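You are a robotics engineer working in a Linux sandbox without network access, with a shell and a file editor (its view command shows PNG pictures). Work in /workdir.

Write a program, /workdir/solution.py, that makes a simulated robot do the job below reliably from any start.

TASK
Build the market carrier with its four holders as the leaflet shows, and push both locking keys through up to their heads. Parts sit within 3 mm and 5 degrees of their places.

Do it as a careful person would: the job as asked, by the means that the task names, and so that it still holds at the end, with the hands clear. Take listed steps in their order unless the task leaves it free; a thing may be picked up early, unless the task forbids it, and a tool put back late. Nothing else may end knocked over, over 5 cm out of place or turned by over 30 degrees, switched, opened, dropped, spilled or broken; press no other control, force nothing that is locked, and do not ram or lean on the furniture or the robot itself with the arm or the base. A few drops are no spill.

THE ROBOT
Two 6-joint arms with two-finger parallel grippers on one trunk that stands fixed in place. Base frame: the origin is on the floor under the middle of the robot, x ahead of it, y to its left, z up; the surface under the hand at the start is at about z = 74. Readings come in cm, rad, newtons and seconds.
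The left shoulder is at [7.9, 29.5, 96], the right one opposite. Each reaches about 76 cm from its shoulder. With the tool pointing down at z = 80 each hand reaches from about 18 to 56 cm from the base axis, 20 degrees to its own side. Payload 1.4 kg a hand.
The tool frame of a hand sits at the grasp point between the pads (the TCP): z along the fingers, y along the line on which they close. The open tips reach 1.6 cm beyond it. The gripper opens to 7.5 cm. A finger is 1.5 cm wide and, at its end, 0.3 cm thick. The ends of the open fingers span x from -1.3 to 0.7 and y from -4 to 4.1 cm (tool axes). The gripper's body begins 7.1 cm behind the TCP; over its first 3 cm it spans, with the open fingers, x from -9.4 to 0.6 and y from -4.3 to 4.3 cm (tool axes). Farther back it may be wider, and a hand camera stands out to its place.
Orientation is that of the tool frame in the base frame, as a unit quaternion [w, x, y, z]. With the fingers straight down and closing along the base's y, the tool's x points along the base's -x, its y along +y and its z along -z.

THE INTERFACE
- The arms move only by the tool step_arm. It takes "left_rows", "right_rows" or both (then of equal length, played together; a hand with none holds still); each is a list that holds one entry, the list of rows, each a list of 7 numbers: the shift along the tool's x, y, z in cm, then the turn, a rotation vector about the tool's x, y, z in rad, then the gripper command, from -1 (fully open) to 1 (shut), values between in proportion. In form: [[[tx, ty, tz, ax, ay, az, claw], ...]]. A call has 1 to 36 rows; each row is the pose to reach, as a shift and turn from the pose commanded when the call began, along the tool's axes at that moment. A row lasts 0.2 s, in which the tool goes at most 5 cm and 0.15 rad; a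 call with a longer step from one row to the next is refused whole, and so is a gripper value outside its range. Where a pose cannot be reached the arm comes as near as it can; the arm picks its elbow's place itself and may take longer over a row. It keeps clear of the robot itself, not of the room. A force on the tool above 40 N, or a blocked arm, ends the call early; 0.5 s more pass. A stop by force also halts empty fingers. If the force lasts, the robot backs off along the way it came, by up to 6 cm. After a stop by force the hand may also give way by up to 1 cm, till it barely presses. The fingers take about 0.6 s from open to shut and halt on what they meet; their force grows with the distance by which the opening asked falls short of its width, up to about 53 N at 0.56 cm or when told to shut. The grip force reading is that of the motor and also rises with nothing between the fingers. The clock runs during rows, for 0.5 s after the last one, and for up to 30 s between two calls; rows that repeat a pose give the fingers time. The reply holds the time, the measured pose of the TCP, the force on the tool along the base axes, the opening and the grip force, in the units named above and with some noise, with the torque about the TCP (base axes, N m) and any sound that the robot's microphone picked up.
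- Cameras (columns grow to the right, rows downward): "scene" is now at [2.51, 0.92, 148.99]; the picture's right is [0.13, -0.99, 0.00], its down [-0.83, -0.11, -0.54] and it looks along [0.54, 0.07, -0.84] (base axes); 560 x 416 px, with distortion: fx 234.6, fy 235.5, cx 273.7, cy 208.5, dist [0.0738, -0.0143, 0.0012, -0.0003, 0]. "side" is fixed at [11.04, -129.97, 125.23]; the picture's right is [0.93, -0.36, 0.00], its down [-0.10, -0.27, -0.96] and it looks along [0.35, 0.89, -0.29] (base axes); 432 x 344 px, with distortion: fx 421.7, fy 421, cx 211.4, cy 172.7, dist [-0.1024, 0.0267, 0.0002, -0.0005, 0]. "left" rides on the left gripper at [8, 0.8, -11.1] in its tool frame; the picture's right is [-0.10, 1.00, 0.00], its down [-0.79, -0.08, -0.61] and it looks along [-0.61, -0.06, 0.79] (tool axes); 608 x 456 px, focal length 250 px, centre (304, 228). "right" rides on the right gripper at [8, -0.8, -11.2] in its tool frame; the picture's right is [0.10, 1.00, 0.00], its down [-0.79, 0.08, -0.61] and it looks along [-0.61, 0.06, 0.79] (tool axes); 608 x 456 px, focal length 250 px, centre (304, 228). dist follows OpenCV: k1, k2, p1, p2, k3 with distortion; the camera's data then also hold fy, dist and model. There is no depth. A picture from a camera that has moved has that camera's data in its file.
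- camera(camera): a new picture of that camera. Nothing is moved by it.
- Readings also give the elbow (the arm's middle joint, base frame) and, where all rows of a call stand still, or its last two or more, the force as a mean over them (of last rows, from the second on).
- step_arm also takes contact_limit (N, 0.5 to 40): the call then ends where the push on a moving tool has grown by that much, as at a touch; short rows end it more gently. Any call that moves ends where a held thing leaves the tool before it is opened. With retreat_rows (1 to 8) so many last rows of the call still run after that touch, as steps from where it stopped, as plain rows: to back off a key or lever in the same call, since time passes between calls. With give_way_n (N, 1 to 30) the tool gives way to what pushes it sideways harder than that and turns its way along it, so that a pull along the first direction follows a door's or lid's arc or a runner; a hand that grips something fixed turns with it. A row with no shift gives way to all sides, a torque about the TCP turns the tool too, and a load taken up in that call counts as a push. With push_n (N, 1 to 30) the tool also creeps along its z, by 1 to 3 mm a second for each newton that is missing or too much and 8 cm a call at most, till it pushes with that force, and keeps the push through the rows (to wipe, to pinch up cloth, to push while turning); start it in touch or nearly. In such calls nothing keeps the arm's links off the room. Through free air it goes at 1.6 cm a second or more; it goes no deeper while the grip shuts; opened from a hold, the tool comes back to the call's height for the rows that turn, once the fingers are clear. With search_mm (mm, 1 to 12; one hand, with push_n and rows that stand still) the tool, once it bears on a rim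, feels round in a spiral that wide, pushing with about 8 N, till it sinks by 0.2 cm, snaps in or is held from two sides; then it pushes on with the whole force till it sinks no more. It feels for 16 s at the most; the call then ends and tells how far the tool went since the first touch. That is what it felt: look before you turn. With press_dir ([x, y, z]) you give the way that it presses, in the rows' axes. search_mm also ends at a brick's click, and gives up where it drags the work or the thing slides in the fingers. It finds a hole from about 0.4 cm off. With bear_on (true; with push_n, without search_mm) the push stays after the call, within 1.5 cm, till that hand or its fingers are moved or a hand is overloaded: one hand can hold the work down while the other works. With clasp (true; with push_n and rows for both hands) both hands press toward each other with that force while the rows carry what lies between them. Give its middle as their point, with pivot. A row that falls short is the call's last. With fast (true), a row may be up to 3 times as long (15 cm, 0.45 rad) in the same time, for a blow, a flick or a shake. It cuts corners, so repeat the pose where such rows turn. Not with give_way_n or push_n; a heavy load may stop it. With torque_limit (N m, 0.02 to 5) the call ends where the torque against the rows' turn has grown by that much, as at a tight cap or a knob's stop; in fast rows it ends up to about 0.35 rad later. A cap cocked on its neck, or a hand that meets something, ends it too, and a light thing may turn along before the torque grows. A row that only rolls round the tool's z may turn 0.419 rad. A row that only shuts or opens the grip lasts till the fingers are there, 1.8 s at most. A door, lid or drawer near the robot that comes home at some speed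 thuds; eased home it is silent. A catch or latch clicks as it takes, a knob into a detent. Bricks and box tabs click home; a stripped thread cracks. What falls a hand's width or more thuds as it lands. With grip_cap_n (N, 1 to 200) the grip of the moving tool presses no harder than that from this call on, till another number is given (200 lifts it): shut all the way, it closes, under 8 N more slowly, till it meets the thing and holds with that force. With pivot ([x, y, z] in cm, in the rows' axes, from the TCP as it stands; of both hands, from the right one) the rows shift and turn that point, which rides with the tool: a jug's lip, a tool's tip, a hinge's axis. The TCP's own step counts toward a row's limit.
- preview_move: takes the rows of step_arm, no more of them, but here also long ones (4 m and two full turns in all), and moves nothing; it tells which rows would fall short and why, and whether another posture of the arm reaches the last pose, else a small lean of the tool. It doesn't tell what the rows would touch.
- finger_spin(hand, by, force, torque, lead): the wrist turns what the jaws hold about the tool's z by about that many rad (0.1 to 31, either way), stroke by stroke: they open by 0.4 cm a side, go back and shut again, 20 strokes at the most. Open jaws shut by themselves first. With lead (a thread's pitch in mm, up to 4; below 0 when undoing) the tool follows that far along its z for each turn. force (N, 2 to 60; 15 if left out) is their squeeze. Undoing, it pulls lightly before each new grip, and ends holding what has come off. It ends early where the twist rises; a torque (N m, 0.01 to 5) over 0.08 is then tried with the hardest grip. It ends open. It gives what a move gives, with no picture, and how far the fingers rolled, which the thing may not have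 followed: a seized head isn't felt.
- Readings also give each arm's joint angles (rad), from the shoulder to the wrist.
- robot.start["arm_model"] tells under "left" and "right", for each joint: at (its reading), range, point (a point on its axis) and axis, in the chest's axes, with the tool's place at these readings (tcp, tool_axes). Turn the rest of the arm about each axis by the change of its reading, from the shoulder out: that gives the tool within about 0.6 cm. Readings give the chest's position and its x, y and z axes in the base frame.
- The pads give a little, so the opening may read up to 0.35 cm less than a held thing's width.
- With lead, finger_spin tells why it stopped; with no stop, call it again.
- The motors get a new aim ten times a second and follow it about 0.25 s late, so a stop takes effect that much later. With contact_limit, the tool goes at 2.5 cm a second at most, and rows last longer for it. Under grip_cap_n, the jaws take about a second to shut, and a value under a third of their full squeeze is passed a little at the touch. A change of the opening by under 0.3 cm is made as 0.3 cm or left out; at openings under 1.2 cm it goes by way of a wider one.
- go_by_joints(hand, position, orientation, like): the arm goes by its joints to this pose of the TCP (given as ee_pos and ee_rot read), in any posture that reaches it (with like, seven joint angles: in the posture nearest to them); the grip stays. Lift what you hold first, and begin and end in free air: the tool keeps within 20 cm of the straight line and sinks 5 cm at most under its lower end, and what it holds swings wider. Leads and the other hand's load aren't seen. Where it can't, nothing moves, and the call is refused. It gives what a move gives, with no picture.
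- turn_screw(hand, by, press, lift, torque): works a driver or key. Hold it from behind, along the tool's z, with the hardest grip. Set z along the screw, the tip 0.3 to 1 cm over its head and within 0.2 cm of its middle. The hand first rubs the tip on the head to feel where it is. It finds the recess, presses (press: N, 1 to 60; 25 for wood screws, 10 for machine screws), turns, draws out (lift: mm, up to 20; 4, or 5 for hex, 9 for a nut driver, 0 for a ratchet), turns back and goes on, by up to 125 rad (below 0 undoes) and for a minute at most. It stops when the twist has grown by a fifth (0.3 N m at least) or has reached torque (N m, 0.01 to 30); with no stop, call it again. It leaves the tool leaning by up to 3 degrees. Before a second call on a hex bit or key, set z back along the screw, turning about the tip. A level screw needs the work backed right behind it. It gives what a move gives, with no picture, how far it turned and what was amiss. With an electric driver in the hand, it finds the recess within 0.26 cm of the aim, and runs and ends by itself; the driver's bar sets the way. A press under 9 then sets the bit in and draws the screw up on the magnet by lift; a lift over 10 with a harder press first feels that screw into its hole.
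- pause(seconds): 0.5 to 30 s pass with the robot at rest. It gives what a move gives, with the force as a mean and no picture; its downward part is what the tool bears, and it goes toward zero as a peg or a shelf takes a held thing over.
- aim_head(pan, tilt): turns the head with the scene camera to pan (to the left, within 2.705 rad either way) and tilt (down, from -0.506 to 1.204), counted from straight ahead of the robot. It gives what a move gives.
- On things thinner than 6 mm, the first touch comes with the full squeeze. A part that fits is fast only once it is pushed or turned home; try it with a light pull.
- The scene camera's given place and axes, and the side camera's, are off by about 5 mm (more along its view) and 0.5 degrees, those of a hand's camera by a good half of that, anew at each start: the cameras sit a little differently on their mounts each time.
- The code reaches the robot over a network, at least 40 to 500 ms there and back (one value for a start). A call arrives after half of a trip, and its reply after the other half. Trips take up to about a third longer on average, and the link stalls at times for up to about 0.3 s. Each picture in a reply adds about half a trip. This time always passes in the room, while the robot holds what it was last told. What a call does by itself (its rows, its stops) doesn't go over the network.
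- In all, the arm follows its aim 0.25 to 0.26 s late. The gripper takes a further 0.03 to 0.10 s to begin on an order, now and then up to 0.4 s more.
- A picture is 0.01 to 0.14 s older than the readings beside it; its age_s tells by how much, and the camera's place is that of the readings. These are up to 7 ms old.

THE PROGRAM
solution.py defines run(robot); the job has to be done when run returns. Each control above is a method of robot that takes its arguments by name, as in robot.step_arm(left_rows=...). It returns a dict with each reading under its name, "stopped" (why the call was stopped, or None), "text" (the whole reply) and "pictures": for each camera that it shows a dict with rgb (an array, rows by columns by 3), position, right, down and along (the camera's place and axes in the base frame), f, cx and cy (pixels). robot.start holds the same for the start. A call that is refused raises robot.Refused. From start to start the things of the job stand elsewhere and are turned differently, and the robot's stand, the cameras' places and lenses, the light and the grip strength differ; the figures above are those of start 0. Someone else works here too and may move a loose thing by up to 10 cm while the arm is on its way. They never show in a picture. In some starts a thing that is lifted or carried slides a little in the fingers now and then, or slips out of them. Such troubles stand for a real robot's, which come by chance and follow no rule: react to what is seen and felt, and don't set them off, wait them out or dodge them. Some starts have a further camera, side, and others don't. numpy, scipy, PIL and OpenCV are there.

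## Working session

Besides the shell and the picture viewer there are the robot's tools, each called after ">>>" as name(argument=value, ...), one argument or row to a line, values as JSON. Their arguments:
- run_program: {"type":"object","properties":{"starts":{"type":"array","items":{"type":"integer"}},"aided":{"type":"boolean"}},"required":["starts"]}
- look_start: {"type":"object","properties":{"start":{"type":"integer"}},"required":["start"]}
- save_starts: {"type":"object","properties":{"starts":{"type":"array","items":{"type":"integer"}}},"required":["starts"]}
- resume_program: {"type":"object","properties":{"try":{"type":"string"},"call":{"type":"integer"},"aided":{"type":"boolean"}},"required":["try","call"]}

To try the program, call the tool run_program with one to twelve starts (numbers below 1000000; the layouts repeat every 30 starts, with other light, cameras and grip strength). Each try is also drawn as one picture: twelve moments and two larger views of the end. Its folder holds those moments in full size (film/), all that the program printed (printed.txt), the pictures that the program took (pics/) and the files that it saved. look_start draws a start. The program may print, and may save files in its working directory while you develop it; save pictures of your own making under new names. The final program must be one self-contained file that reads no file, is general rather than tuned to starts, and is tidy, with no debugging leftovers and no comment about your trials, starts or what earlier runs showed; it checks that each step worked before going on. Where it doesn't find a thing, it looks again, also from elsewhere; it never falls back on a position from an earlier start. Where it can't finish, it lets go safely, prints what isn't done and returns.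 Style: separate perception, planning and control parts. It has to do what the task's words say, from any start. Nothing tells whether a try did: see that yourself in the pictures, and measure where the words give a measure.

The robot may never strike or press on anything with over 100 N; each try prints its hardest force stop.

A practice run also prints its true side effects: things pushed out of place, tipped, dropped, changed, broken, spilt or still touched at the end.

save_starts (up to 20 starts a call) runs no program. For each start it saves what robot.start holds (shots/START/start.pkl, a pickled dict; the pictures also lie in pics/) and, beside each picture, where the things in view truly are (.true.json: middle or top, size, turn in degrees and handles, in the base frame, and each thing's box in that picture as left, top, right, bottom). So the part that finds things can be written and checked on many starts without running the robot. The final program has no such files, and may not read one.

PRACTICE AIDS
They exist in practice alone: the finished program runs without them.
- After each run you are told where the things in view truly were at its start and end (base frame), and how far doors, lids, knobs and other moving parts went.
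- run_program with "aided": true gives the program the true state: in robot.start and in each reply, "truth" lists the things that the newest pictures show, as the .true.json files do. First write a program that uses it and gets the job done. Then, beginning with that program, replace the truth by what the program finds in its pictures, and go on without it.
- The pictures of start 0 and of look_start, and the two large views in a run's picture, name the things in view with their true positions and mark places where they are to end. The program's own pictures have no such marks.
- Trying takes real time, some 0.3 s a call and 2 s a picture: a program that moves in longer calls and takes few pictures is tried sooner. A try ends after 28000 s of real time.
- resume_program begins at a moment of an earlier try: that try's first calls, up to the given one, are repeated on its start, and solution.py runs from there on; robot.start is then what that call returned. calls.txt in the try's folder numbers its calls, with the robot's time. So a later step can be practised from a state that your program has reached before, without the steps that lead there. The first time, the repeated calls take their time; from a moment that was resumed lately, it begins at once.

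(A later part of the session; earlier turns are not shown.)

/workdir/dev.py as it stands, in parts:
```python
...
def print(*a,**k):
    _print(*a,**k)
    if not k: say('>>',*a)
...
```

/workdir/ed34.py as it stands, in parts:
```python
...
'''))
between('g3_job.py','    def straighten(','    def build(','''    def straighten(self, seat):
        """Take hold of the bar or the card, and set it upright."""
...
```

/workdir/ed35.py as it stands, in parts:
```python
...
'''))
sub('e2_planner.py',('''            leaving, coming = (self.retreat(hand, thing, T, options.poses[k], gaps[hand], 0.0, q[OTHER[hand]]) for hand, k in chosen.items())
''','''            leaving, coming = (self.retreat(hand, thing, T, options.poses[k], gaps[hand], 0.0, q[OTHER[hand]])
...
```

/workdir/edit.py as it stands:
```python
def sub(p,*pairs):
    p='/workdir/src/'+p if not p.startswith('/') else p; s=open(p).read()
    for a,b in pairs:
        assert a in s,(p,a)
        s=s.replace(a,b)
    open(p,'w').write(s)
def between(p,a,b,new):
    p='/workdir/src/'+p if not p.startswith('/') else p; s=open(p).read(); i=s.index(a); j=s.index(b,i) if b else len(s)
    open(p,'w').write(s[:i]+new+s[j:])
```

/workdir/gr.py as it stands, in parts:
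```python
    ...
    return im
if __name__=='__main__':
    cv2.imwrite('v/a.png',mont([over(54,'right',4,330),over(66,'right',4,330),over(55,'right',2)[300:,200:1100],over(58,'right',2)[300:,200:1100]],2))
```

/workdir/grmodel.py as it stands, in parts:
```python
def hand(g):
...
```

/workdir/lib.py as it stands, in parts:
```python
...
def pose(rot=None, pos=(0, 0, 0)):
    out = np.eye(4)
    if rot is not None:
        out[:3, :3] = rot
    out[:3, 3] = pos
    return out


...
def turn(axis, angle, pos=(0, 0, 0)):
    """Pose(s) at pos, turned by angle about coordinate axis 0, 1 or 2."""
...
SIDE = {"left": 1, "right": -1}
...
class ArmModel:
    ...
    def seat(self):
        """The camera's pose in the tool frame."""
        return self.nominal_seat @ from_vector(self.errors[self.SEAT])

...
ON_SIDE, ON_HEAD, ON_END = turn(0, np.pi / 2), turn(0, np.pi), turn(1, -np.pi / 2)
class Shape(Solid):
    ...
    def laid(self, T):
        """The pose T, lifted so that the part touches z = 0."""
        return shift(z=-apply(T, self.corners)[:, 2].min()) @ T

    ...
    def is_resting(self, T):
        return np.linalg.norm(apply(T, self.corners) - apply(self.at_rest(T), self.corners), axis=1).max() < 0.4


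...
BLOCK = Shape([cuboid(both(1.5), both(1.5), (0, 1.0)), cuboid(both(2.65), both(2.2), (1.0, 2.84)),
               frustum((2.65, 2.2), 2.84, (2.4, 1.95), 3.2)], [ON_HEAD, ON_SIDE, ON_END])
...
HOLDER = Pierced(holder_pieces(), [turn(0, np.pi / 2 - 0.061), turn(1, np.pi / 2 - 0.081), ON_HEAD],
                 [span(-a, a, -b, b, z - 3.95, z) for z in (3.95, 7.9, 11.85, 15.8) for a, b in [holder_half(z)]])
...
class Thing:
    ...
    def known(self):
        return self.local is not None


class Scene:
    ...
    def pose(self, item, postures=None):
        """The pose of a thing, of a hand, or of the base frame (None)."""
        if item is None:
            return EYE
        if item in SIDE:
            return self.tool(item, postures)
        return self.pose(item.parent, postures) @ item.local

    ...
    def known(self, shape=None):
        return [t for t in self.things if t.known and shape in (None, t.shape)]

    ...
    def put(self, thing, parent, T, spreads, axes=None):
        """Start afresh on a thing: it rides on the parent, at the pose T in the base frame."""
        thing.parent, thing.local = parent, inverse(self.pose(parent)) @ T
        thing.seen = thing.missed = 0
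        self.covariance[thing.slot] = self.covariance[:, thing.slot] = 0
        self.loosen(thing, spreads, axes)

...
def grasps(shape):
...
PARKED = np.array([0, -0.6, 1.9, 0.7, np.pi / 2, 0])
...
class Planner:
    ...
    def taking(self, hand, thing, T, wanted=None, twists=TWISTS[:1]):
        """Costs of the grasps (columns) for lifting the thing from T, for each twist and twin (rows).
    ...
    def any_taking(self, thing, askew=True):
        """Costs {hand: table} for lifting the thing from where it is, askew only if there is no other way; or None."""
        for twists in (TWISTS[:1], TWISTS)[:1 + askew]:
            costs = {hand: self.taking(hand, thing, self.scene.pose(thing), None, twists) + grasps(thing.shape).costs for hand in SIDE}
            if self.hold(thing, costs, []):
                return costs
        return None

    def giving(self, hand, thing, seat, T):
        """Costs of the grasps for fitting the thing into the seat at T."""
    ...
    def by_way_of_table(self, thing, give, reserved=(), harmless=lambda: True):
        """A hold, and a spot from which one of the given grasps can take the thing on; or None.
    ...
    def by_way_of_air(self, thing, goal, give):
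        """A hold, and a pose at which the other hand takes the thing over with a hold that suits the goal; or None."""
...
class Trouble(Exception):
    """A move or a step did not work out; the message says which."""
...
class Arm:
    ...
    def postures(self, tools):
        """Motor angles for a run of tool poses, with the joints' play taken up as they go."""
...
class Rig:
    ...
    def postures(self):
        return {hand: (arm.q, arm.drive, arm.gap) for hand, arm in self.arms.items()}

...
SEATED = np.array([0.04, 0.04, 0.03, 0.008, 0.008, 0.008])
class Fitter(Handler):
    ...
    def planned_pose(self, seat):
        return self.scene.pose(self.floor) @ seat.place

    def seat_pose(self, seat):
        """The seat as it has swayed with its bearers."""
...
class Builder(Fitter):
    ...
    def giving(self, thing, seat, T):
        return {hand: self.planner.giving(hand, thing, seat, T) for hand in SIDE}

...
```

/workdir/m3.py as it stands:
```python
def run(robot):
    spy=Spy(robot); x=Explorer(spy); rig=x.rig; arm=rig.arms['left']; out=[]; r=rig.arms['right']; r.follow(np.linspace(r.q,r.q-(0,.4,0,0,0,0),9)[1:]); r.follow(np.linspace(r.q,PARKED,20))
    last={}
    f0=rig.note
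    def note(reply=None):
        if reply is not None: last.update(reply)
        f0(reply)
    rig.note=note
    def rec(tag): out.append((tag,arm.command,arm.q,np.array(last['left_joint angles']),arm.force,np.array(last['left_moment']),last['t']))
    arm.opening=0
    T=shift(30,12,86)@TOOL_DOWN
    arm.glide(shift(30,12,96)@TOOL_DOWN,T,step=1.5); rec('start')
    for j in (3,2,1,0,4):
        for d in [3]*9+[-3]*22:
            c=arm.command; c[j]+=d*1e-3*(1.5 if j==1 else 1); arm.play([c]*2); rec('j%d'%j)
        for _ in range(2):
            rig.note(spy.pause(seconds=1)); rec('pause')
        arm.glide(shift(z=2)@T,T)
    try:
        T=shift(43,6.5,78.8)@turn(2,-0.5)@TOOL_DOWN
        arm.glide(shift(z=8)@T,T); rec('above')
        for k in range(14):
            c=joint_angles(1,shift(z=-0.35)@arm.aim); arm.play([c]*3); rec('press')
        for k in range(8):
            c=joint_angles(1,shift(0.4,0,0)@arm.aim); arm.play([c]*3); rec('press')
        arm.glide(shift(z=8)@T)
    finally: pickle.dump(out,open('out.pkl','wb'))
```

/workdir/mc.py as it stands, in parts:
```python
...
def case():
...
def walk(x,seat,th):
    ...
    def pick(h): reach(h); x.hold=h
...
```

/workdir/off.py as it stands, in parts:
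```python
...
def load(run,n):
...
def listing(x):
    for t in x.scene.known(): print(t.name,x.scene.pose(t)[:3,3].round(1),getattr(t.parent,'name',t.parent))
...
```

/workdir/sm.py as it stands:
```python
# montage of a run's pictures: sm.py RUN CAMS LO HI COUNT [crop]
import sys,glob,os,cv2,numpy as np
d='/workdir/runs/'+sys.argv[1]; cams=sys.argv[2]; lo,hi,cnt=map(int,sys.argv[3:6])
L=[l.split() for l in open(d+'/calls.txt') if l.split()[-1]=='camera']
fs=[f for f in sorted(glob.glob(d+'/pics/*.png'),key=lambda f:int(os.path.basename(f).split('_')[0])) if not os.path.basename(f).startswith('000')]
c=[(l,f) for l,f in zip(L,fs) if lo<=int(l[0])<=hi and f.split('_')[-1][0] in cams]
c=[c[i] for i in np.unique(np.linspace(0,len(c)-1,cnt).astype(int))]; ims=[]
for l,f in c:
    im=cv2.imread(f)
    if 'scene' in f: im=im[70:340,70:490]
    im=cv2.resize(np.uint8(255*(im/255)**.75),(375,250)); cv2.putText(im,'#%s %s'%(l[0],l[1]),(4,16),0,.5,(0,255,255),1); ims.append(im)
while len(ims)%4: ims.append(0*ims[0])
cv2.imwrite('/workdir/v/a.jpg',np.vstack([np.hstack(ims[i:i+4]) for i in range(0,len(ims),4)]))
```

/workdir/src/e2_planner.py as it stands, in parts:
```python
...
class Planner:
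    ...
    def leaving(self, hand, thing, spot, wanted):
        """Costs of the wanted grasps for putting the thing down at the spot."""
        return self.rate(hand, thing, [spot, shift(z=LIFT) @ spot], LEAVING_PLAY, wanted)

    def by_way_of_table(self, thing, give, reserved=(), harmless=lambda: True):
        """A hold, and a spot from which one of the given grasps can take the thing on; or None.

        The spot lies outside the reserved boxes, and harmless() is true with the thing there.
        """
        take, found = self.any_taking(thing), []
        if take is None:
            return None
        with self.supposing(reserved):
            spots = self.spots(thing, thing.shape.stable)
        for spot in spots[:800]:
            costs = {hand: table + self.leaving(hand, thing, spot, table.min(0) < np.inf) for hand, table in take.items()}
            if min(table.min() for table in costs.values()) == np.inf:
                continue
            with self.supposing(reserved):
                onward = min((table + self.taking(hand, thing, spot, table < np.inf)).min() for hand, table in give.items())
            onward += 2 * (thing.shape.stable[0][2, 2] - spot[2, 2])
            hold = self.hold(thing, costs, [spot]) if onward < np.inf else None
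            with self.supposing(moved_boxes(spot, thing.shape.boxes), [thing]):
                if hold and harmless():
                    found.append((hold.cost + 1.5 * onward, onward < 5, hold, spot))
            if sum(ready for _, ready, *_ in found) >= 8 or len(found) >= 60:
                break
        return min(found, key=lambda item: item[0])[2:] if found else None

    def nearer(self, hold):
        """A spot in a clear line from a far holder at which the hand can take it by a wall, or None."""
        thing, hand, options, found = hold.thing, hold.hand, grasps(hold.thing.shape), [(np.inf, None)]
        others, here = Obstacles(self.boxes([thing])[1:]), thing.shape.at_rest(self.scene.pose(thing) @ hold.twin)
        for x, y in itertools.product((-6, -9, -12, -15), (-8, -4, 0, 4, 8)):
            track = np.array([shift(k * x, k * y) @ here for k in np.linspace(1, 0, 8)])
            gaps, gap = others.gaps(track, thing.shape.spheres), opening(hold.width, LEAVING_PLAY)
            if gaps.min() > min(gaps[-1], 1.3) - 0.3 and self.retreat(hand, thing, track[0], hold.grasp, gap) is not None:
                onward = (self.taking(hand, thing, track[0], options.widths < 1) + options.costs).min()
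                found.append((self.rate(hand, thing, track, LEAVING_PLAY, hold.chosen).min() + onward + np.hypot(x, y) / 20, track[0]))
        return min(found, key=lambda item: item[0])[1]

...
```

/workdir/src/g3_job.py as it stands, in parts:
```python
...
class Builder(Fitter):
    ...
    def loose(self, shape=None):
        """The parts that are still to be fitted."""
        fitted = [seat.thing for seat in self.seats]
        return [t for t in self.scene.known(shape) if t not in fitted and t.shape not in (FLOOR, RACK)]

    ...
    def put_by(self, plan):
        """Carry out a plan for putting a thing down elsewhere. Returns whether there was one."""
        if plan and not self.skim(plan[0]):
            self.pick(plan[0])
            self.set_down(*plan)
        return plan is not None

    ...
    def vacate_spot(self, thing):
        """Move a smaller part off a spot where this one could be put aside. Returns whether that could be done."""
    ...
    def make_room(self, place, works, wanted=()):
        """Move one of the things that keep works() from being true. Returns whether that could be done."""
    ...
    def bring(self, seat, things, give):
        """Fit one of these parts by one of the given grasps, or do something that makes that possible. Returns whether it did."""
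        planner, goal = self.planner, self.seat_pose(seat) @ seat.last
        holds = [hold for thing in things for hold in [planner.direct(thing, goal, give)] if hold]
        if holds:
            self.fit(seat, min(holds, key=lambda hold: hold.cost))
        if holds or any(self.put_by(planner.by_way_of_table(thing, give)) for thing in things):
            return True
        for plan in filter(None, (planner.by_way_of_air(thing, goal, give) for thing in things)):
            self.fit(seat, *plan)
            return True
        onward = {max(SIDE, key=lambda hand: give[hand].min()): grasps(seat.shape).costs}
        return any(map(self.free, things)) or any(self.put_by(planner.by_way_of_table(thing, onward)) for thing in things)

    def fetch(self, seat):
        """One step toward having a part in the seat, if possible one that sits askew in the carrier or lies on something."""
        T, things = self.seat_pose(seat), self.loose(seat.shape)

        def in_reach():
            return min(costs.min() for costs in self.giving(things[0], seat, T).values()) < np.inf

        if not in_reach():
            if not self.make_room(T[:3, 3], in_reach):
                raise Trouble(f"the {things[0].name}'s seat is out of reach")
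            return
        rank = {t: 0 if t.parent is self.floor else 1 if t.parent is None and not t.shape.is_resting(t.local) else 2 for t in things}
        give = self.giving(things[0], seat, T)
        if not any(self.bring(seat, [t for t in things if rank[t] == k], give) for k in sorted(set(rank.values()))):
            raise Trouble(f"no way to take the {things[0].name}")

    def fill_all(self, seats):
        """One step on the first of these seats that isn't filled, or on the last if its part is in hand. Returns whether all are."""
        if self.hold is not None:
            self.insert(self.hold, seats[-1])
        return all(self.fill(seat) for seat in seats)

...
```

View /workdir/v/a.jpg

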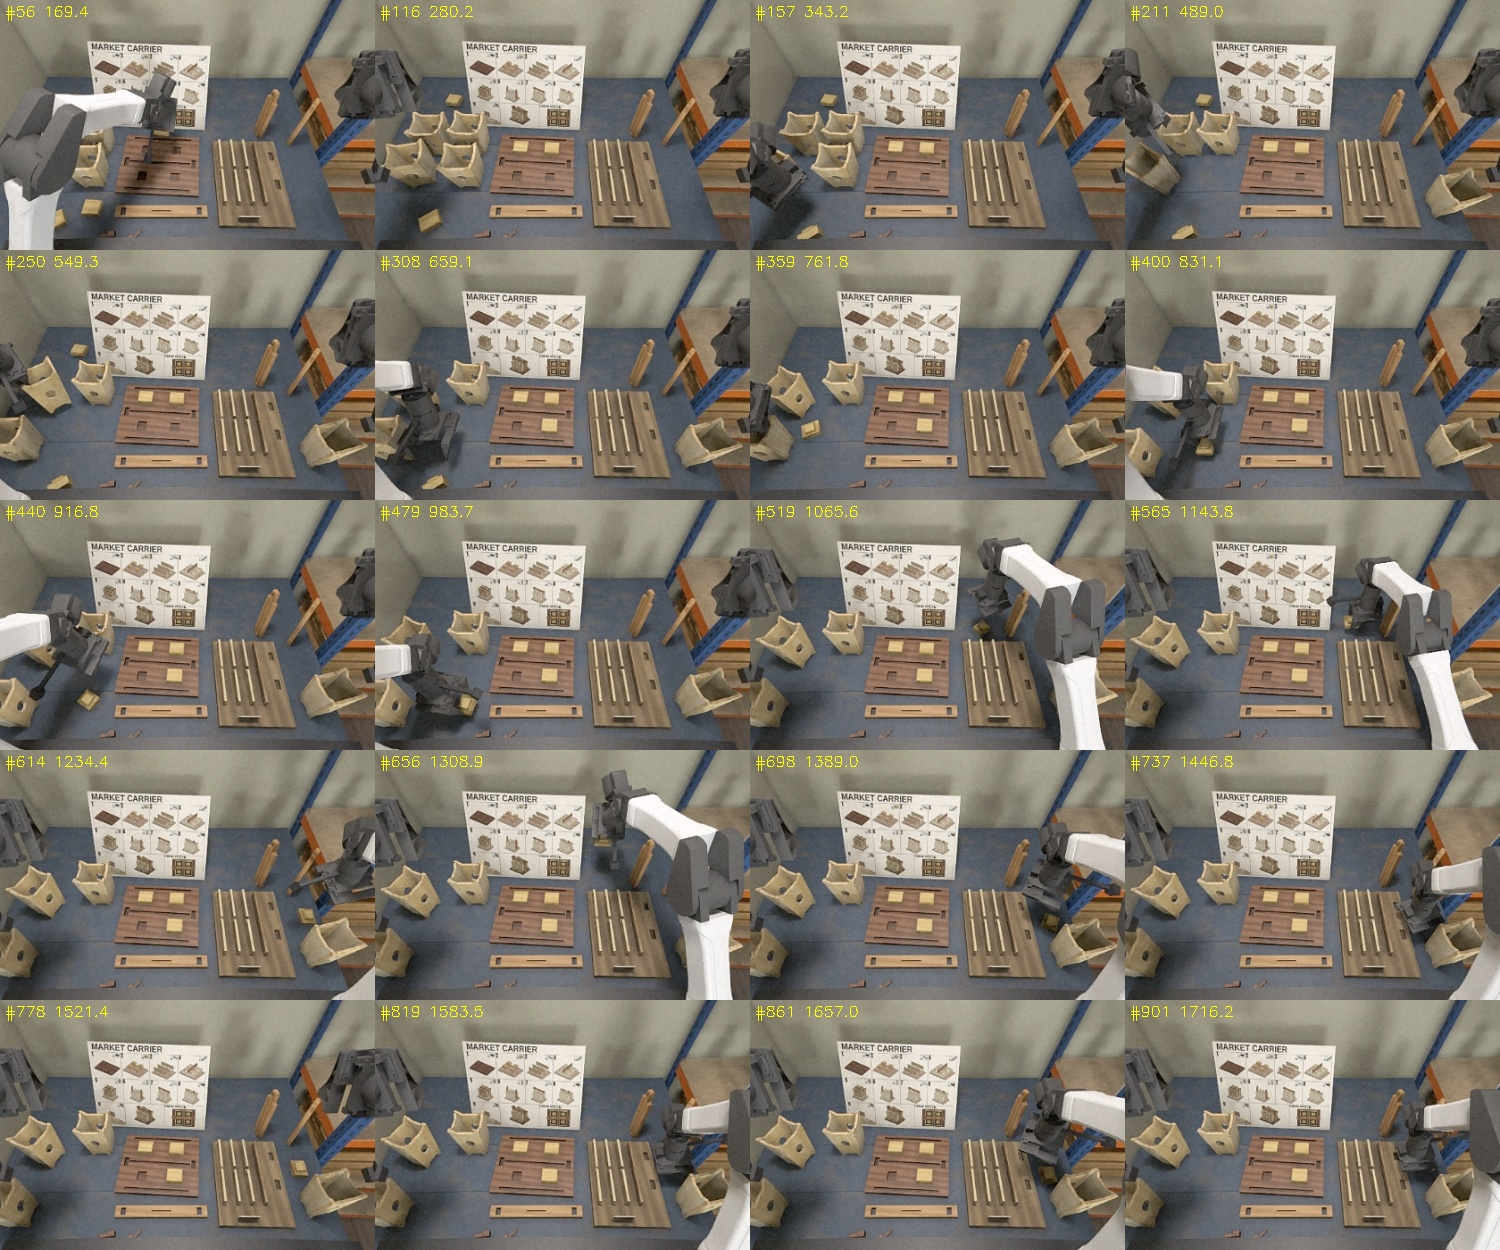

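```bash
cd /workdir; cat src/e1_grasps.py; ls runs/033_start32/s*.pkl | head -3; python3 sm.py 038_start92 l 300 400 12
```

```text
# ======================================================================================
# Planning: ways to hold the parts
# ======================================================================================

X_AXIS, Y_AXIS = np.eye(3)[:2]
WINDOW_PINCH = 3.15
FINGER_EDGES = {side: finger.creases(0.3)[0] for side, finger in FINGER_SOLIDS.items()}


def rolled(point, direction, count=24):
    """Tool poses all round a pinch with this point between the pads and this closing direction."""
    y = unit(direction)
    x = unit(np.cross(y, X_AXIS if abs(y[2]) > 0.9 else UP))
    return pose(np.c_[x, y, np.cross(x, y)], point) @ turn(1, np.arange(count) * 2 * np.pi / count) @ shift(*-PAD_MIDDLE)


def finger_gaps(shape, tools, gap):
    """For each tool pose, how far the fingers and how far the palm stay from the shape."""
    spheres = hand_spheres(gap)[::2]
    gaps = shape.distance(apply(tools, spheres[:, :3]).reshape(-1, 3)).reshape(len(tools), -1) - spheres[:, 3]
    return gaps[:, :-len(PALM) // 2].min(1), gaps[:, -len(PALM) // 2:].min(1)


def edges_clear(shape, tool, gap):
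    """Whether also the fingers' sharp edges stay off the shape."""
    return all(shape.distance(apply(tool @ shift(y=side * gap / 2), edges)).min() > 0 for side, edges in FINGER_EDGES.items())


def pinched(shape, pinches):
    """Yields (tool, width, cost) for pinches given as (point between the pads, closing direction, width, cost)."""
    for (point, direction, width, cost), way in itertools.product(pinches, (-1, 1)):
        tools = rolled(point, way * direction)
        fingers, palm = finger_gaps(shape, tools, width + 0.3)
        yield from ((tool, width, cost) for tool in tools[(fingers > 0.05) & (palm > 0.8)] if edges_clear(shape, tool, width + 1))


@functools.cache
def over_shaft(middle, width):
    """Tool poses in a key's frame that close along it, as low as its shaft can still pass under a finger."""
    shaft, out = Solid([cuboid((0, 6), both(0.4), (0, 0.8)), cuboid(both(9), both(1.7), (-1.6, 0.1))]), []
    for tool in np.vstack([rolled((middle, 0, 1.4), way * X_AXIS) for way in (-1, 1)]):
        raised = turn(2, np.zeros(30), np.outer(np.arange(30) * 0.04, UP)) @ tool
        fingers, palm = finger_gaps(shaft, raised, width)
        clear = (fingers > 0.3) & (palm > 0.8)
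        if clear.any() and tool[2, 2] < -0.1:
            out.append(raised[clear.argmax()])
    return np.array(out)


def through_window():
    """Tool poses in a holder's frame with one finger in its window and the other round its corner."""
    for (i, j), way in itertools.product(CORNERS, (-1, 1)):
        tools = rolled((i * 2.6, j * 3.2, 8.4), way * X_AXIS, 72)
        yield from tools[(j * tools[:, 1, 2] < -0.4) & (finger_gaps(HOLDER, tools, WINDOW_PINCH + 1.5)[0] > 0.05)]


def shallow(shape, entries):
    """Those of the grasps that would reach into the table under the fallen part, drawn up till they don't.

    On a flat part they are also drawn up as far as they still hold, since it may lie tilted.
    """
    out = {}
    for rest, twin, (tool, width, cost) in itertools.product(shape.rests[1:], shape.twins, entries):
        T, top = rest @ twin @ tool, apply(rest, shape.corners)[:, 2].max()
        heights = apply(T, FINGER[:, :3])[:, 2] - FINGER[:, 3]
        tips = heights.min()
        if abs(T[2, 1]) < 0.1 and T[2, 2] < -0.4 and top > 0.6 and FINGER[heights.argmin(), 2] > 0:
            for height in (0.2, top - 0.65)[:1 + (1 < top < 2)]:
                tool = inverse(rest @ twin) @ shift(z=height - tips) @ T
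                if height > tips:
                    out.setdefault(tuple(tool.round(2).ravel()), (tool, width, cost + 1 + 3 * height - tips))
    return list(out.values())


class Grasps:
    """Tool poses in a part's frame, with the width that the fingers meet and a cost for each."""

    def __init__(self, entries):
        self.poses, self.widths, self.costs = map(np.array, zip(*entries))


def holder_pinches():
    """On one wall at its top or bottom edge, or round the foot near one end."""
    out = []
    spots = [(along, 13.2) for along in (-1.8, -0.7, 0, 0.7, 1.8)] + [(-1.8, 13.8), (1.8, 13.8), (0, 2.6)]
    for axis, side, (along, z) in itertools.product((0, 1), (-1, 1), spots):
        point, normal = np.array([along, along, z]), np.array([0, 0, -(0.081, 0.061)[axis]])
        point[axis], normal[axis] = side * (holder_half(z)[axis] - 0.355), side
        out.append((point, normal, 0.71, 0.15 * along ** 2 + min(abs(z - 13.2), 1)))
    return out + [((x, 0, z), Y_AXIS, 2 * holder_half(z)[1], 1 + z / 3) for x in (-2.8, 2.8) for z in (2.5, 4)]


@functools.cache
def grasps(shape):
    entries = list(pinched(shape, {
        FLOOR: [((i * SEAT_U, j * 8.67, 2.0), Y_AXIS, 4.26, 0) for i, j in CORNERS],
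        BLOCK: [((0, 0, z), axis, width, cost + 2 * (z - 2.1)) for z in (2.1, 2.45)
                for axis, width, cost in ((Y_AXIS, 4.4, 0), (X_AXIS, 5.3, 0.1))] + [((0, 0, 1.6), UP, 3.2, 1)],
        LONG: [((k * x, 0, z), Y_AXIS, 0.75, 0.1 * x + cost) for k in (-1, 1) for x in (1.6, 3, 5, 7, 9)
               for z, cost in ((3.7, 0), (1.2, 0.5))] + [((x, 0, 2.4), UP, 4.8, 1) for x in (-7, -3, 3, 7)],
        CROSS: [((x, 0, z), Y_AXIS, 0.74, 0.1 * abs(x) + cost) for x in (-6.5, -4.5, -2.6, 2.6, 4.5, 6.5)
                for z, cost in ((3.0, 0), (1.0, 0.5))] + [((x, 0, 2.0), UP, 4.0, 1) for x in (-7, -3, 3, 7)],
        HOLDER: holder_pinches(),
        UPRIGHT: [((0, y, z), axis, width, 0.05 * abs(z - 13) + cost) for z in (6, 9, 12, 15, 17.8)
                  for y, axis, width, cost in ((0, Y_AXIS, 4.6, 0), (0, X_AXIS, 1.4, 0), (-1.2, X_AXIS, 1.4, 0.1),
                                               (1.2, X_AXIS, 1.4, 0.1))]
                 + [((0, 0, 20.6), Y_AXIS, 2.0, 0.6), ((0, 0, 20.0), X_AXIS, 1.4, 0.6)],
        BAR: [((x, 0, z), Y_AXIS, 3.4, 0.12 * abs(x) + z - 1.1) for x in np.arange(-8, 9, 2) for z in (1.1, 1.35)]
             + [((x, 0, 0.8), UP, 1.6, 1) for x in (-8, -5, 5, 8)],
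        KEY: [((x, 0, z), Y_AXIS, 1.6, z - 1.1) for x in (-1.0, -1.4) for z in (1.1, 1.4)]
             + [((-1.0, 0, 0.9), UP, 1.8, 1), ((1.6, 0, 0.4), Y_AXIS, 0.8, 1.5), ((1.6, 0, 0.4), UP, 0.8, 1.5),
                ((0.45, 0, 0.9), X_AXIS, 4.8, 1.5)],
        CARD: [((x, 0, z), Y_AXIS, 0.2, 0.2 * abs(x) + 0.2 * (z - 2.8)) for x in (-1.8, 0, 1.8) for z in (2.8, 3.9)],
    }[shape]))
    if shape is KEY:
        entries += [(tool, 1.95, 0.3) for tool in over_shaft(-0.975, 1.95)]
    if shape is HOLDER:
        entries += [(tool, WINDOW_PINCH, 3) for tool in through_window()]
    return Grasps(entries + shallow(shape, entries))
runs/033_start32/s0040.pkl
runs/033_start32/s0076.pkl
runs/033_start32/s0110.pkl
```

View /workdir/v/a.jpg

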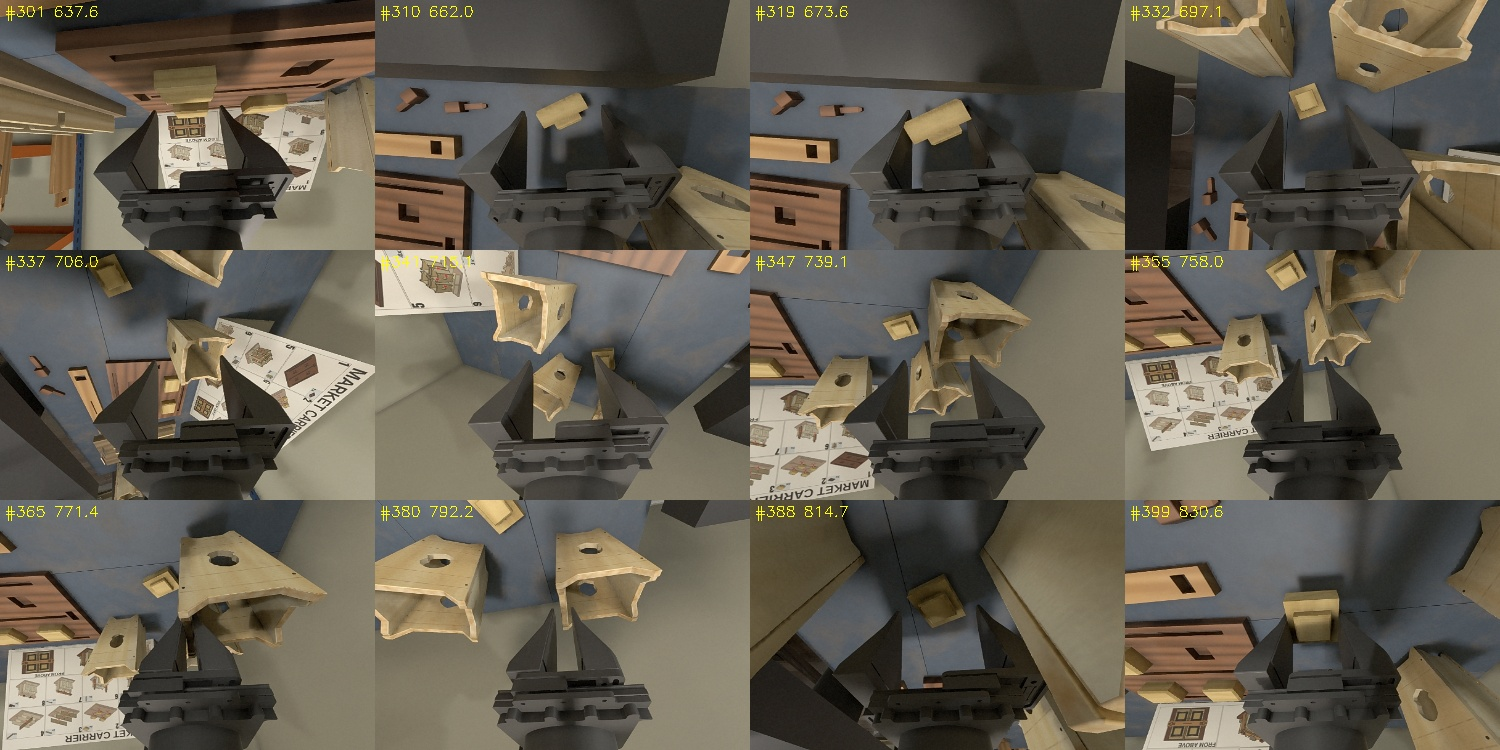

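```bash
cd /workdir; cat > q20.py <<'E'
from off import *
import time
def setup(rest=ON_HEAD,yaw=.5,at=(32,24)):
    x=load('033_start32',40); sc=x.scene
    for a in x.arms.values(): a.q=PARKED
    sc.postures=x.rig.postures()
    bl=sc.known(BLOCK)
    for s,t in zip(x.seats,bl[:3]): s.thing=t; sc.put(t,x.floor,x.planned_pose(s),SEATED)
    for t,(a,b,c) in zip(sc.known(HOLDER),[(25.6,48.8,87),(28.4,-41.7,-167),(50,29,0),(46,44,30)]): t.local=turn(2,np.radians(c),(a,b,74))
    t=bl[3]; t.local=turn(2,yaw,(*at,74))@BLOCK.laid(rest); return x,t
if __name__=='__main__':
  x,t=setup(); seat=x.seats[3]; P=x.planner; G=grasps(BLOCK)
  give=x.giving(t,seat,x.seat_pose(seat))
  for h in give: print(h,[(G.poses[i][:3,2].round(1).tolist(),G.widths[i],round(give[h][i],1)) for i in np.flatnonzero(give[h]<99)][:12])
  for rest in (ON_HEAD,ON_SIDE,ON_END):
    x,t=setup(rest); P=x.planner; seat=x.seats[3]
    t0=time.time(); p=P.by_way_of_table(t,give); print('table',p and (p[0].hand,p[1][2,:3].round(1)),time.time()-t0)
    t0=time.time(); p=P.by_way_of_air(t,x.seat_pose(seat),give); print('air',p and p[0].hand,time.time()-t0)
    tk=P.any_taking(t); print({h:sorted({round(float(np.degrees(np.arccos(-(t.local@G.poses[i])[2,2])))) for i in np.flatnonzero(tk[h][0]<99)}) for h in tk})
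E
python3 q20.py
```

```text
left [([-0.3, 0.0, -1.0], np.float64(4.4), np.float64(1.3)), ([-0.0, 0.0, -1.0], np.float64(4.4), np.float64(0.7)), ([0.3, 0.0, -1.0], np.float64(4.4), np.float64(1.1)), ([0.3, 0.0, -1.0], np.float64(4.4), np.float64(3.1)), ([0.0, 0.0, -1.0], np.float64(4.4), np.float64(1.1)), ([-0.3, 0.0, -1.0], np.float64(4.4), np.float64(1.2)), ([0.0, -0.3, -1.0], np.float64(5.3), np.float64(1.4)), ([0.0, -0.0, -1.0], np.float64(5.3), np.float64(0.8)), ([0.0, 0.3, -1.0], np.float64(5.3), np.float64(1.3)), ([-0.7, 0.0, -0.7], np.float64(4.4), np.float64(1.4)), ([-0.5, 0.0, -0.9], np.float64(4.4), np.float64(1.3)), ([-0.3, 0.0, -1.0], np.float64(4.4), np.float64(1.2))]
right [([0.3, 0.0, -1.0], np.float64(4.4), np.float64(2.3)), ([0.0, -0.3, -1.0], np.float64(5.3), np.float64(2.2)), ([0.0, -0.3, -1.0], np.float64(5.3), np.float64(3.7)), ([0.5, 0.0, -0.9], np.float64(4.4), np.float64(1.3)), ([0.3, 0.0, -1.0], np.float64(4.4), np.float64(2.2)), ([0.0, -0.3, -1.0], np.float64(5.3), np.float64(2.3)), ([0.0, -0.5, -0.9], np.float64(5.3), np.float64(2.0)), ([0.0, -0.7, -0.7], np.float64(5.3), np.float64(1.5)), ([0.0, -0.5, -0.9], np.float64(5.3), np.float64(1.5)), ([0.0, -0.3, -1.0], np.float64(5.3), np.float64(3.8))]
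table None 2.1107070446014404
air None 0.07984137535095215
{'left': [0, 15, 30, 45], 'right': []}
table ('left', array([0., 1., 0.])) 3.95211124420166
air None 0.08096981048583984
{'left': [0, 15, 30, 45], 'right': [45]}
table ('left', array([-1., -0.,  0.])) 3.6990091800689697
air None 0.08734750747680664
{'left': [0, 15, 30, 45], 'right': [45]}
```

```bash
cd /workdir; cat mc.py; head -c 2500 fake.py; ls -la --time-style=full-iso mc.py fake.py sw1.py sw2.py q1[0-7].py | cut -c30-
```

```text
# offline: drop the next part at random, and walk the plans till it is in its seat
from off import *
import time,re
seed=int(sys.argv[1]); rng=np.random.default_rng(seed); kinds=sys.argv[3:]
def case():
    while True:
        f=rng.choice(sorted(glob.glob('runs/02[78]*/s*.pkl'))); x=load(f.split('/')[1],int(f[-8:-4]))
        seat=next((s for s in x.seats if s.thing is None),None)
        if seat is None or x.scene.pose(x.floor)[0,3]>50 or seat.shape is CARD or (kinds and NAMES[seat.shape].split()[-1] not in kinds): continue
        th=x.loose(seat.shape); th=th[rng.integers(len(th))]; sh=th.shape
        if not sh.is_resting(x.scene.pose(th)) and th.parent is None: continue
        a,b=x.scene.pose(th)[:2,3],x.seat_pose(seat)[:2,3]; O=Obstacles(x.planner.boxes([th])[1:])
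        for _ in range(200):
            p=a+(b-a)*rng.uniform(0,.7)+rng.normal(size=2)*5; R=sh.rests[rng.integers(len(sh.rests))]@sh.twins[rng.integers(len(sh.twins))]
            if apply(R,sh.middle)[2]>1.45*min(apply(r,sh.middle)[2] for r in sh.rests) and sh is not BLOCK: continue
            T=turn(2,rng.uniform(0,7),(*p,TABLE_TOP))@shift(*-apply(R,sh.middle)*(1,1,0))@R
            if O.gaps(T[None],sh.spheres)[0]>-.1 and x.planner.over_table(apply(T,sh.middle)):
                th.parent,th.local=None,T; return x,seat,th,f[5:-4]
def walk(x,seat,th):
    out=[]
    def reach(h):
        q=x.scene.arms[h.hand].solve(h.coming@x.gripping(h)); sp=x.planner.space(h.hand,h.gap,other_q=PARKED)
        if sp.gaps(q)[0]<-.5: x.planner.shunned[h.hand].append(x.scene.arms[h.hand].tool(q)); raise Trouble('path')
    def sd(h,s): out.append('set%s%s%.0f'%('' if h.thing is th else '-'+h.thing.name[-3:],h.hand[0],h.cost)); h.thing.parent,h.thing.local=None,s; x.hold=None
    def ins(h,s): out.append('in%s%.0f'%(h.hand[0],h.cost)); s.thing=h.thing; h.thing.parent,h.thing.local=x.floor,s.place; x.hold=None
    def shove(h,way):
        reach(h); out.append('shove%s'%way[:2].round()); T=h.thing.local; n=int(np.linalg.norm(way))
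        h.thing.local=shoved(h.thing.shape,T,apply(h.tool(T),PAD_MIDDLE)+unit(way),unit(way),n,rng.uniform(.5,1.2))[-1]
    def pick(h): reach(h); x.hold=h
    def pas(h,T,second): out.append('pass'); x.hold=second
    x.pick,x.set_down,x.insert,x.shove=pick,sd,ins,shove; x.pass_on=pas; x.squeeze_home=lambda s:None
    fails=0
    for _ in range(10):
        try:
            x.fill(next(s for s in x.seats if s.thing is None))
            if th.parent is x.floor: return True,out
        except Trouble as e:
            out.append('!'+str(e)[:12]); fails+=1
            if fails>1: break
    return False,out
if __name__=='__main__':
  for k in range(int(sys.argv[2])):
    rng=np.random.default_rng(seed+k); x,seat,th,name=case(); t0=time.time(); T=th.local
    for h in SIDE: x.arms[h].q=PARKED
    x.scene.postures=x.rig.postures()
    ok,out=walk(x,seat,th)
    print('ok  ' if ok else 'FAIL',seed+k,th.name.split()[-1],apply(T,th.shape.middle)[:2].round(),'z',T[:3,2].round(1),'fl',x.floor.local[:2,3].round(),' '.join(out),'%.0fs'%(time.time()-t0),flush=True)
# kinematic stand-in: plays the rows exactly
exec(open('solution.py').read())
class Fake:
    def __init__(s):
        s.start=pickle.load(open('shots/2/start.pkl','rb')); s.r=dict(s.start); s.n=0; s.rows=0
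    def step_arm(s,**k):
        r=dict(s.r); r['stopped']=None
        for h in SIDE:
            if h+'_rows' in k:
                T=pose(q2R(r[h+'_ee_rot']),r[h+'_ee_pos']); s.c=getattr(s,'c',{}); T=s.c.get(h,T)@from_vector(k[h+'_rows'][0][-1]); s.c[h]=T; s.rows+=len(k[h+'_rows'][0])
                q=joint_angles(SIDE[h],pose(q2R(r[h+'_ee_rot']),r[h+'_ee_pos']))
                T0=T@inverse(from_vector(k[h+'_rows'][0][-1]))
                for row in k[h+'_rows'][0]:
                    c=joint_angles(SIDE[h],T0@from_vector(row)); q=np.clip(q,c-FRIC,c+FRIC)
                T=link_poses(SIDE[h],q)[3]
                q=Rotation.from_matrix(T[:3,:3]).as_quat(); r[h+'_ee_rot']=[q[3],*q[:3]]; r[h+'_ee_pos']=T[:3,3]
        s.r=r; s.n+=1; return r
    def camera(s,camera): return {'pictures':{camera:None}}
    def pause(s,seconds): return s.r
f=Fake(); t=time.time(); run(f); print(f.n,f.rows,time.time()-t)
 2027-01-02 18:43:55.185975337 +0000 fake.py
 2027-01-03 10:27:58.359854887 +0000 mc.py
 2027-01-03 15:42:11.738672518 +0000 q10.py
 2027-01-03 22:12:27.692564038 +0000 q11.py
 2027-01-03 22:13:19.589440099 +0000 q12.py
 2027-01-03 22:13:48.653441161 +0000 q13.py
 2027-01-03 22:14:14.817442117 +0000 q14.py
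 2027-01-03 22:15:05.225443959 +0000 q15.py
 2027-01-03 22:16:15.745068375 +0000 q16.py
 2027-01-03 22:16:31.300158128 +0000 q17.py
 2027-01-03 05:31:39.031614549 +0000 sw1.py
 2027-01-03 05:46:26.812564296 +0000 sw2.py
```

```bash
cd /workdir; cat > ed36.py <<'E'
from edit import sub, between
sub('e2_planner.py',('onward += 2 * (thing.shape.stable[0][2, 2] - spot[2, 2])','onward += 2 * (thing.shape.stable[0][2, 2] - spot[2, 2]) ** 2'))
between('g3_job.py','    def fetch(','    def fill_all(','''    def fetch(self, seat):
        """One step toward having a part in the seat, if possible one that sits askew in the carrier or lies on something."""
        def rank(thing):
            return 0 if thing.parent is self.floor else 1 if thing.parent is None and not thing.shape.is_resting(thing.local) else 2

        def in_reach():
            return min(costs.min() for costs in self.giving(things[0], seat, T).values()) < np.inf

        T, things = self.seat_pose(seat), sorted(self.loose(seat.shape), key=rank)
        if not in_reach():
            if not self.make_room(T[:3, 3], in_reach):
                raise Trouble(f"the {things[0].name}'s seat is out of reach")
            return
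        groups = [list(group) for _, group in itertools.groupby(things, rank)]
        if not any(self.bring(seat, group, self.giving(group[0], seat, T)) for group in groups):
            raise Trouble(f"no way to take the {things[0].name}")

''')
sub('/workdir/mc.py',("runs/02[78]*/s*.pkl","runs/03[346]*/s*.pkl"),("def pick(h):","def pick(h,lift=0):"),("x.pass_on=pas;","x.pass_on=pas; x.lower=sd;"),("range(10):\n        try","range(14):\n        try"),("fails>1:","fails>2:"))
E
python3 ed36.py; python3 lint.py; export OMP_NUM_THREADS=1 OPENBLAS_NUM_THREADS=1; (timeout 500 python3 mc.py 1000 60 block > mc_a.txt 2>&1 &) ; sleep 5; timeout 500 python3 mc.py 2000 60 > mc_b.txt 2>&1; sleep 1; for f in mc_a mc_b; do grep -c ^ok $f.txt; grep -v ^ok $f.txt | cut -c1-220; grep '!' $f.txt | grep ^ok| cut -c1-200; done
```

```text
undefined set() set() unused set() long lines 0
50
FAIL 1032 block [73. 17.] z [-0.4  0.9  0. ] fl [46. -2.] inl2 !no way to ta !no way to ta !no way to ta 2s
FAIL 1036 block [53. 39.] z [-0. -0. -1.] fl [46. -2.] inl2 set-derl1 set-derl1 set-ockl6 inl2 !no way to ta !no way to ta !no way to ta 23s
FAIL 1040 block [25. 21.] z [-1.  0.  0.] fl [45.  3.] inl2 set-derl1 set-ockl2 inl2 !no way to ta setl2 setr2 setr1 setr1 setr1 setr1 setr1 setr1 setl1 55s
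ok   1007 block [69. 11.] z [-0.9 -0.5  0. ] fl [46. -2.] inl2 inl2 inl2 set-derl1 set-derl1 !no way to ta setl7 setl3 setr5 setr1 inr7 29s
ok   1049 block [52. 39.] z [-0. -0. -1.] fl [46.  5.] inl2 inl2 !no way to ta setl8 setr3 setr1 inr2 14s
58
FAIL 2036 upright [ 78. -40.] z [-0.1 -1.   0. ] fl [46. -7.] !no way to ta !no way to ta !no way to ta 4s
FAIL 2051 block [40. 21.] z [-1.  -0.1  0. ] fl [45.  3.] set-ockl1 inr2 !no way to ta setl7 setr2 setr1 setr1 setr1 setl1 setl0 setl0 setl1 setl1 setl1 64s
ok   2015 block [43. 35.] z [-1.   0.1  0. ] fl [41.  8.] set-ockl4 inl1 set-derl1 set-derl0 set-derl1 set-ockl6 inl1 !no way to ta setl3 setr2 inr2 24s
ok   2033 holder [80. 43.] z [ 0.5 -0.9  0.1] fl [46.  3.] !no way to ta !no way to ta shove[ -9. -10.] setl4 inl4 8s
```

```bash
cd /workdir; cat > ed37.py <<'E'
from edit import sub, between
sub('e2_planner.py',('def by_way_of_table(self, thing, give, reserved=(), harmless=lambda: True):','def by_way_of_table(self, thing, give, reserved=(), harmless=lambda: True, rests=None):'),
('spots = self.spots(thing, thing.shape.stable)\n        for spot in spots[:800]','spots = self.spots(thing, rests or thing.shape.stable)\n        for spot in spots[:800]'),
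('''    def nearer(self, hold):''','''    def righting(self, thing):
        """A hold and a spot that turn a fallen thing toward upright, or else lay it ready for that; or None."""
        rests = [rest for rest in thing.shape.stable if rest[2, 2] > self.scene.pose(thing)[2, 2] + 0.5]
        spots, costs = self.spots(thing, rests)[:150] if rests else [], grasps(thing.shape).costs
        if not len(spots):
            return None
        give = {hand: costs + np.min([self.leaving(hand, thing, spot, None) for spot in spots], 0) for hand in SIDE}
        return self.by_way_of_table(thing, dict.fromkeys(SIDE, costs), rests=rests) or self.by_way_of_table(thing, give)

    def nearer(self, hold):'''))
sub('g3_job.py',('''        return any(map(self.free, things)) or any(self.put_by(planner.by_way_of_table(thing, onward)) for thing in things)
''','''        return any(map(self.free, things)) or any(
            self.put_by(planner.righting(thing) or planner.by_way_of_table(thing, onward)) or self.vacate_spot(thing) for thing in things)
'''))
sub('/workdir/mc.py',("'set%s%s%.0f'%(","'set%s%s%.0f^%.0f'%("),("h.hand[0],h.cost)); h.thing.parent,h.thing.local=None,s","h.hand[0],h.cost,s[2,2]+.01)); h.thing.parent,h.thing.local=None,s"))
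E
python3 ed37.py; python3 lint.py; export OMP_NUM_THREADS=1 OPENBLAS_NUM_THREADS=1; (for s in 1036 1040 1007; do python3 mc.py $s 1 block; done > mc_a.txt 2>&1 &); sleep 4; python3 mc.py 2051 1;  python3 mc.py 2015 1; sleep 45; cat mc_a.txt
```

```text
undefined set() set() unused set() long lines 0
ok   2051 block [40. 21.] z [-1.  -0.1  0. ] fl [45.  3.] set-ockl1^1 inr2 setl7^0 setr2^0 setr2^0 setr1^0 setl1^1 setl1^1 inl2 101s
ok   2015 block [43. 35.] z [-1.   0.1  0. ] fl [41.  8.] set-ockl4^1 inl1 set-derl1^1 set-derl0^1 set-derl1^1 set-ockl6^1 inl1 setl3^0 setr1^0 inr2 27s
FAIL 1036 block [53. 39.] z [-0. -0. -1.] fl [46. -2.] inl2 set-derl1^1 set-derl1^1 set-ockl6^1 inl2 !no way to ta !no way to ta !no way to ta 77s
ok   1040 block [25. 21.] z [-1.  0.  0.] fl [45.  3.] inl2 set-derl1^1 set-ockl2^1 inl2 setl2^0 setr2^0 setr1^0 setr1^0 setl1^1 setl2^1 inl2 74s
ok   1007 block [69. 11.] z [-0.9 -0.5  0. ] fl [46. -2.] inl2 inl2 inl2 set-derl1^1 set-derl1^1 setl7^0 setl2^1 inl2 17s
ok   1054 block [20. 35.] z [-0.7  0.7  0. ] fl [41.  8.] set-derr1 setl1 setl1 setl1 inl2 17s
ok   1055 block [59. 39.] z [0. 0. 1.] fl [46. -3.] inl2 set-derl1 setl1 inl2 2s
ok   1056 block [46. 29.] z [-0.4  0.9  0. ] fl [46.  2.] set-ockl5 inl2 set-derr1 set-derl1 inl2 setl8 setr1 inr2 27s
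ok   1057 block [38. 25.] z [-0. -0. -1.] fl [48. -7.] setl3 inl2 5s
ok   1058 block [26. 11.] z [ 0. -0. -1.] fl [46.  2.] set-ockl5 inl2 set-derl1 set-ockl3 inl2 set-derl1 inl2 setr2 setr1 inr2 55s
ok   1059 block [53. 40.] z [-0. -0. -1.] fl [46. -0.] inl2 set-derl1 setl7 setl1 inl3 22s
```

```bash
cd /workdir; pkill -f mc.py; cat > q21.py <<'E'
import sys
from mc import *
import mc
x,seat,th,name=case(); print(name)
for h in SIDE: x.arms[h].q=PARKED
x.scene.postures=x.rig.postures()
for n in ('direct','by_way_of_table','righting','any_taking'):
    def w(f,n=n):
        def g(*a,**k):
            r=f(*a,**k)
            if a[0] is th and n!='any_taking': print(n[:7],'R' if k else '',bool(r) and (n=='direct' or (r[1][:3,3].round(),r[1][:3,2].round(1))),end='; ' if n!='righting' else '\n')
            return r
        return g
    setattr(x.planner,n,w(getattr(x.planner,n)))
print(walk(x,seat,th)); G=grasps(th.shape); tk=x.planner.any_taking(th)
if tk and th.parent is None:
  for h in tk: print(h,[((th.local@th.shape.twins[r%2]@G.poses[i])[:3,2].round(1).tolist(),G.poses[i][:3,2].round(1).tolist()) for r,i in zip(*np.nonzero(tk[h]<99))][:8])
  listing(x)
E
export OMP_NUM_THREADS=1 OPENBLAS_NUM_THREADS=1; (python3 q21.py 1036 1 block > a.txt 2>&1 &); sleep 4; python3 q21.py 2051 1; cat a.txt | grep -v -E "divider|card"
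```

```text
036_start55/s0245
direct  False; by_way_  False; direct  False; direct  False; by_way_  False; by_way_ R False; by_way_  False; rightin  False
by_way_  (array([24., 24., 77.]), array([-1.,  0.,  0.])); direct  False; by_way_  False; by_way_ R False; by_way_  False; rightin  False
by_way_  (array([ 27., -24.,  77.]), array([-1. ,  0.1,  0. ])); direct  False; by_way_  False; by_way_ R False; by_way_  False; rightin  False
by_way_  (array([ 24., -19.,  77.]), array([-0.1,  1. ,  0. ])); direct  False; by_way_  False; by_way_ R False; by_way_  False; rightin  False
by_way_  (array([ 25., -23.,  77.]), array([0., 1., 0.])); direct  False; by_way_  False; by_way_ R (array([23., 29., 74.]), array([0., 0., 1.])); rightin  (array([23., 29., 74.]), array([0., 0., 1.]))
direct  False; by_way_  (array([44., 23., 74.]), array([0., 0., 1.])); direct  True; (True, ['set-ockl1^1', 'inr2', 'setl7^0', 'setr2^0', 'setr2^0', 'setr1^0', 'setl1^1', 'setl1^1', 'inl2'])
036_start59/s0175
direct  False; direct  False; by_way_  False; direct  False; by_way_  False; direct  False; by_way_  False; direct  False; direct  False; by_way_  False; by_way_ R False; by_way_  False; rightin  False
by_way_  False; by_way_  (array([33., 31., 77.]), array([-0.,  0., -1.])); direct  False; by_way_  False; by_way_ R False; by_way_  False; rightin  False
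by_way_  False; by_way_  (array([33., 32., 77.]), array([ 0., -0., -1.])); direct  False; by_way_  False; by_way_ R False; by_way_  False; rightin  False
by_way_  False; by_way_  (array([34., 31., 77.]), array([ 0.,  0., -1.])); (False, ['inl2', 'set-derl1^1', 'set-derl1^1', 'set-ockl6^1', 'inl2', '!no way to ta', '!no way to ta', '!no way to ta'])
left [([0.2, 0.2, -1.0], [0.0, -0.3, 1.0]), ([0.3, 0.4, -0.9], [0.0, -0.5, 0.9]), ([0.2, 0.2, -1.0], [0.0, -0.3, 1.0]), ([0.2, 0.2, -1.0], [0.0, 0.3, 1.0]), ([0.3, 0.4, -0.9], [0.0, 0.5, 0.9]), ([0.2, 0.2, -1.0], [0.0, 0.3, 1.0])]
right []
carrier floor [46.  -1.6 74. ] None
rack [ 53.6 -35.   74. ] None
holder [53.2 26.6 74. ] None
holder [80.6 22.5 74. ] None
holder [35.  19.8 74. ] None
holder [40.6 41.7 74. ] None
upright [ 70.4 -45.3  74. ] None
upright [ 42.6 -48.4  74. ] None
handle bar [ 33.2 -43.2  74. ] None
seat block [52.8 39.2 77.2] None
seat block [50.8 -7.5 74.8] carrier floor
seat block [40.8 -7.  74.8] carrier floor
seat block [51.2  3.8 74.8] carrier floor
locking key [43.2 21.4 74. ] None
locking key [ 31.6 -23.   74. ] None
```

```bash
cd /workdir; cat > q22.py <<'E'
import sys
from mc import *
x,seat,th,name=case()
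for h in SIDE: x.arms[h].q=PARKED
x.scene.postures=x.rig.postures()
class Stop_(Exception): pass
def r(t): raise Stop_
x.planner.righting=r
try: walk(x,seat,th)
except Stop_: pass
P=x.planner; G=grasps(BLOCK)
for rest in BLOCK.stable:
    sp=np.vstack([P.spots(th,[rest]) for _ in range(1)]); cnt={}; t0=time.time()
    for k,s in enumerate(sp[:1500]):
        for h in SIDE:
            c=P.taking(h,th,s)[0]
            for key in {(h[0],round(float(np.degrees(np.arccos(-G.poses[i][2,2]))))) for i in np.flatnonzero(c<99)}: cnt[key]=cnt.get(key,0)+1
    print(rest[2,:3].round(),len(sp),sorted(cnt.items()),'%.0f'%(time.time()-t0))
E
export OMP_NUM_THREADS=1 OPENBLAS_NUM_THREADS=1; (python3 q22.py 1036 1 block > a.txt 2>&1 &); sleep 4; python3 q22.py 2051 1; cat a.txt
```

```text
[0. 0. 1.] 717 [(('l', 0), 49), (('l', 15), 171), (('l', 30), 249), (('l', 45), 116), (('r', 0), 65), (('r', 15), 61), (('r', 30), 62), (('r', 45), 43)] 17
[ 0.  0. -1.] 758 [(('l', 135), 55), (('l', 150), 230), (('l', 165), 149), (('l', 180), 46), (('r', 135), 6), (('r', 150), 58), (('r', 165), 60), (('r', 180), 52)] 19
[0. 1. 0.] 896 [(('l', 45), 23), (('l', 60), 63), (('l', 75), 54), (('l', 90), 257), (('l', 105), 64), (('l', 120), 83), (('l', 135), 36), (('r', 45), 13), (('r', 60), 28), (('r', 75), 37), (('r', 90), 118), (('r', 105), 50), (('r', 120), 46), (('r', 135), 18)] 21
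[1. 0. 0.] 940 [(('l', 45), 29), (('l', 60), 69), (('l', 75), 68), (('l', 90), 283), (('l', 105), 80), (('l', 120), 103), (('l', 135), 52), (('r', 15), 1), (('r', 30), 1), (('r', 45), 22), (('r', 60), 46), (('r', 75), 52), (('r', 90), 130), (('r', 105), 56), (('r', 120), 58), (('r', 135), 24)] 21
```

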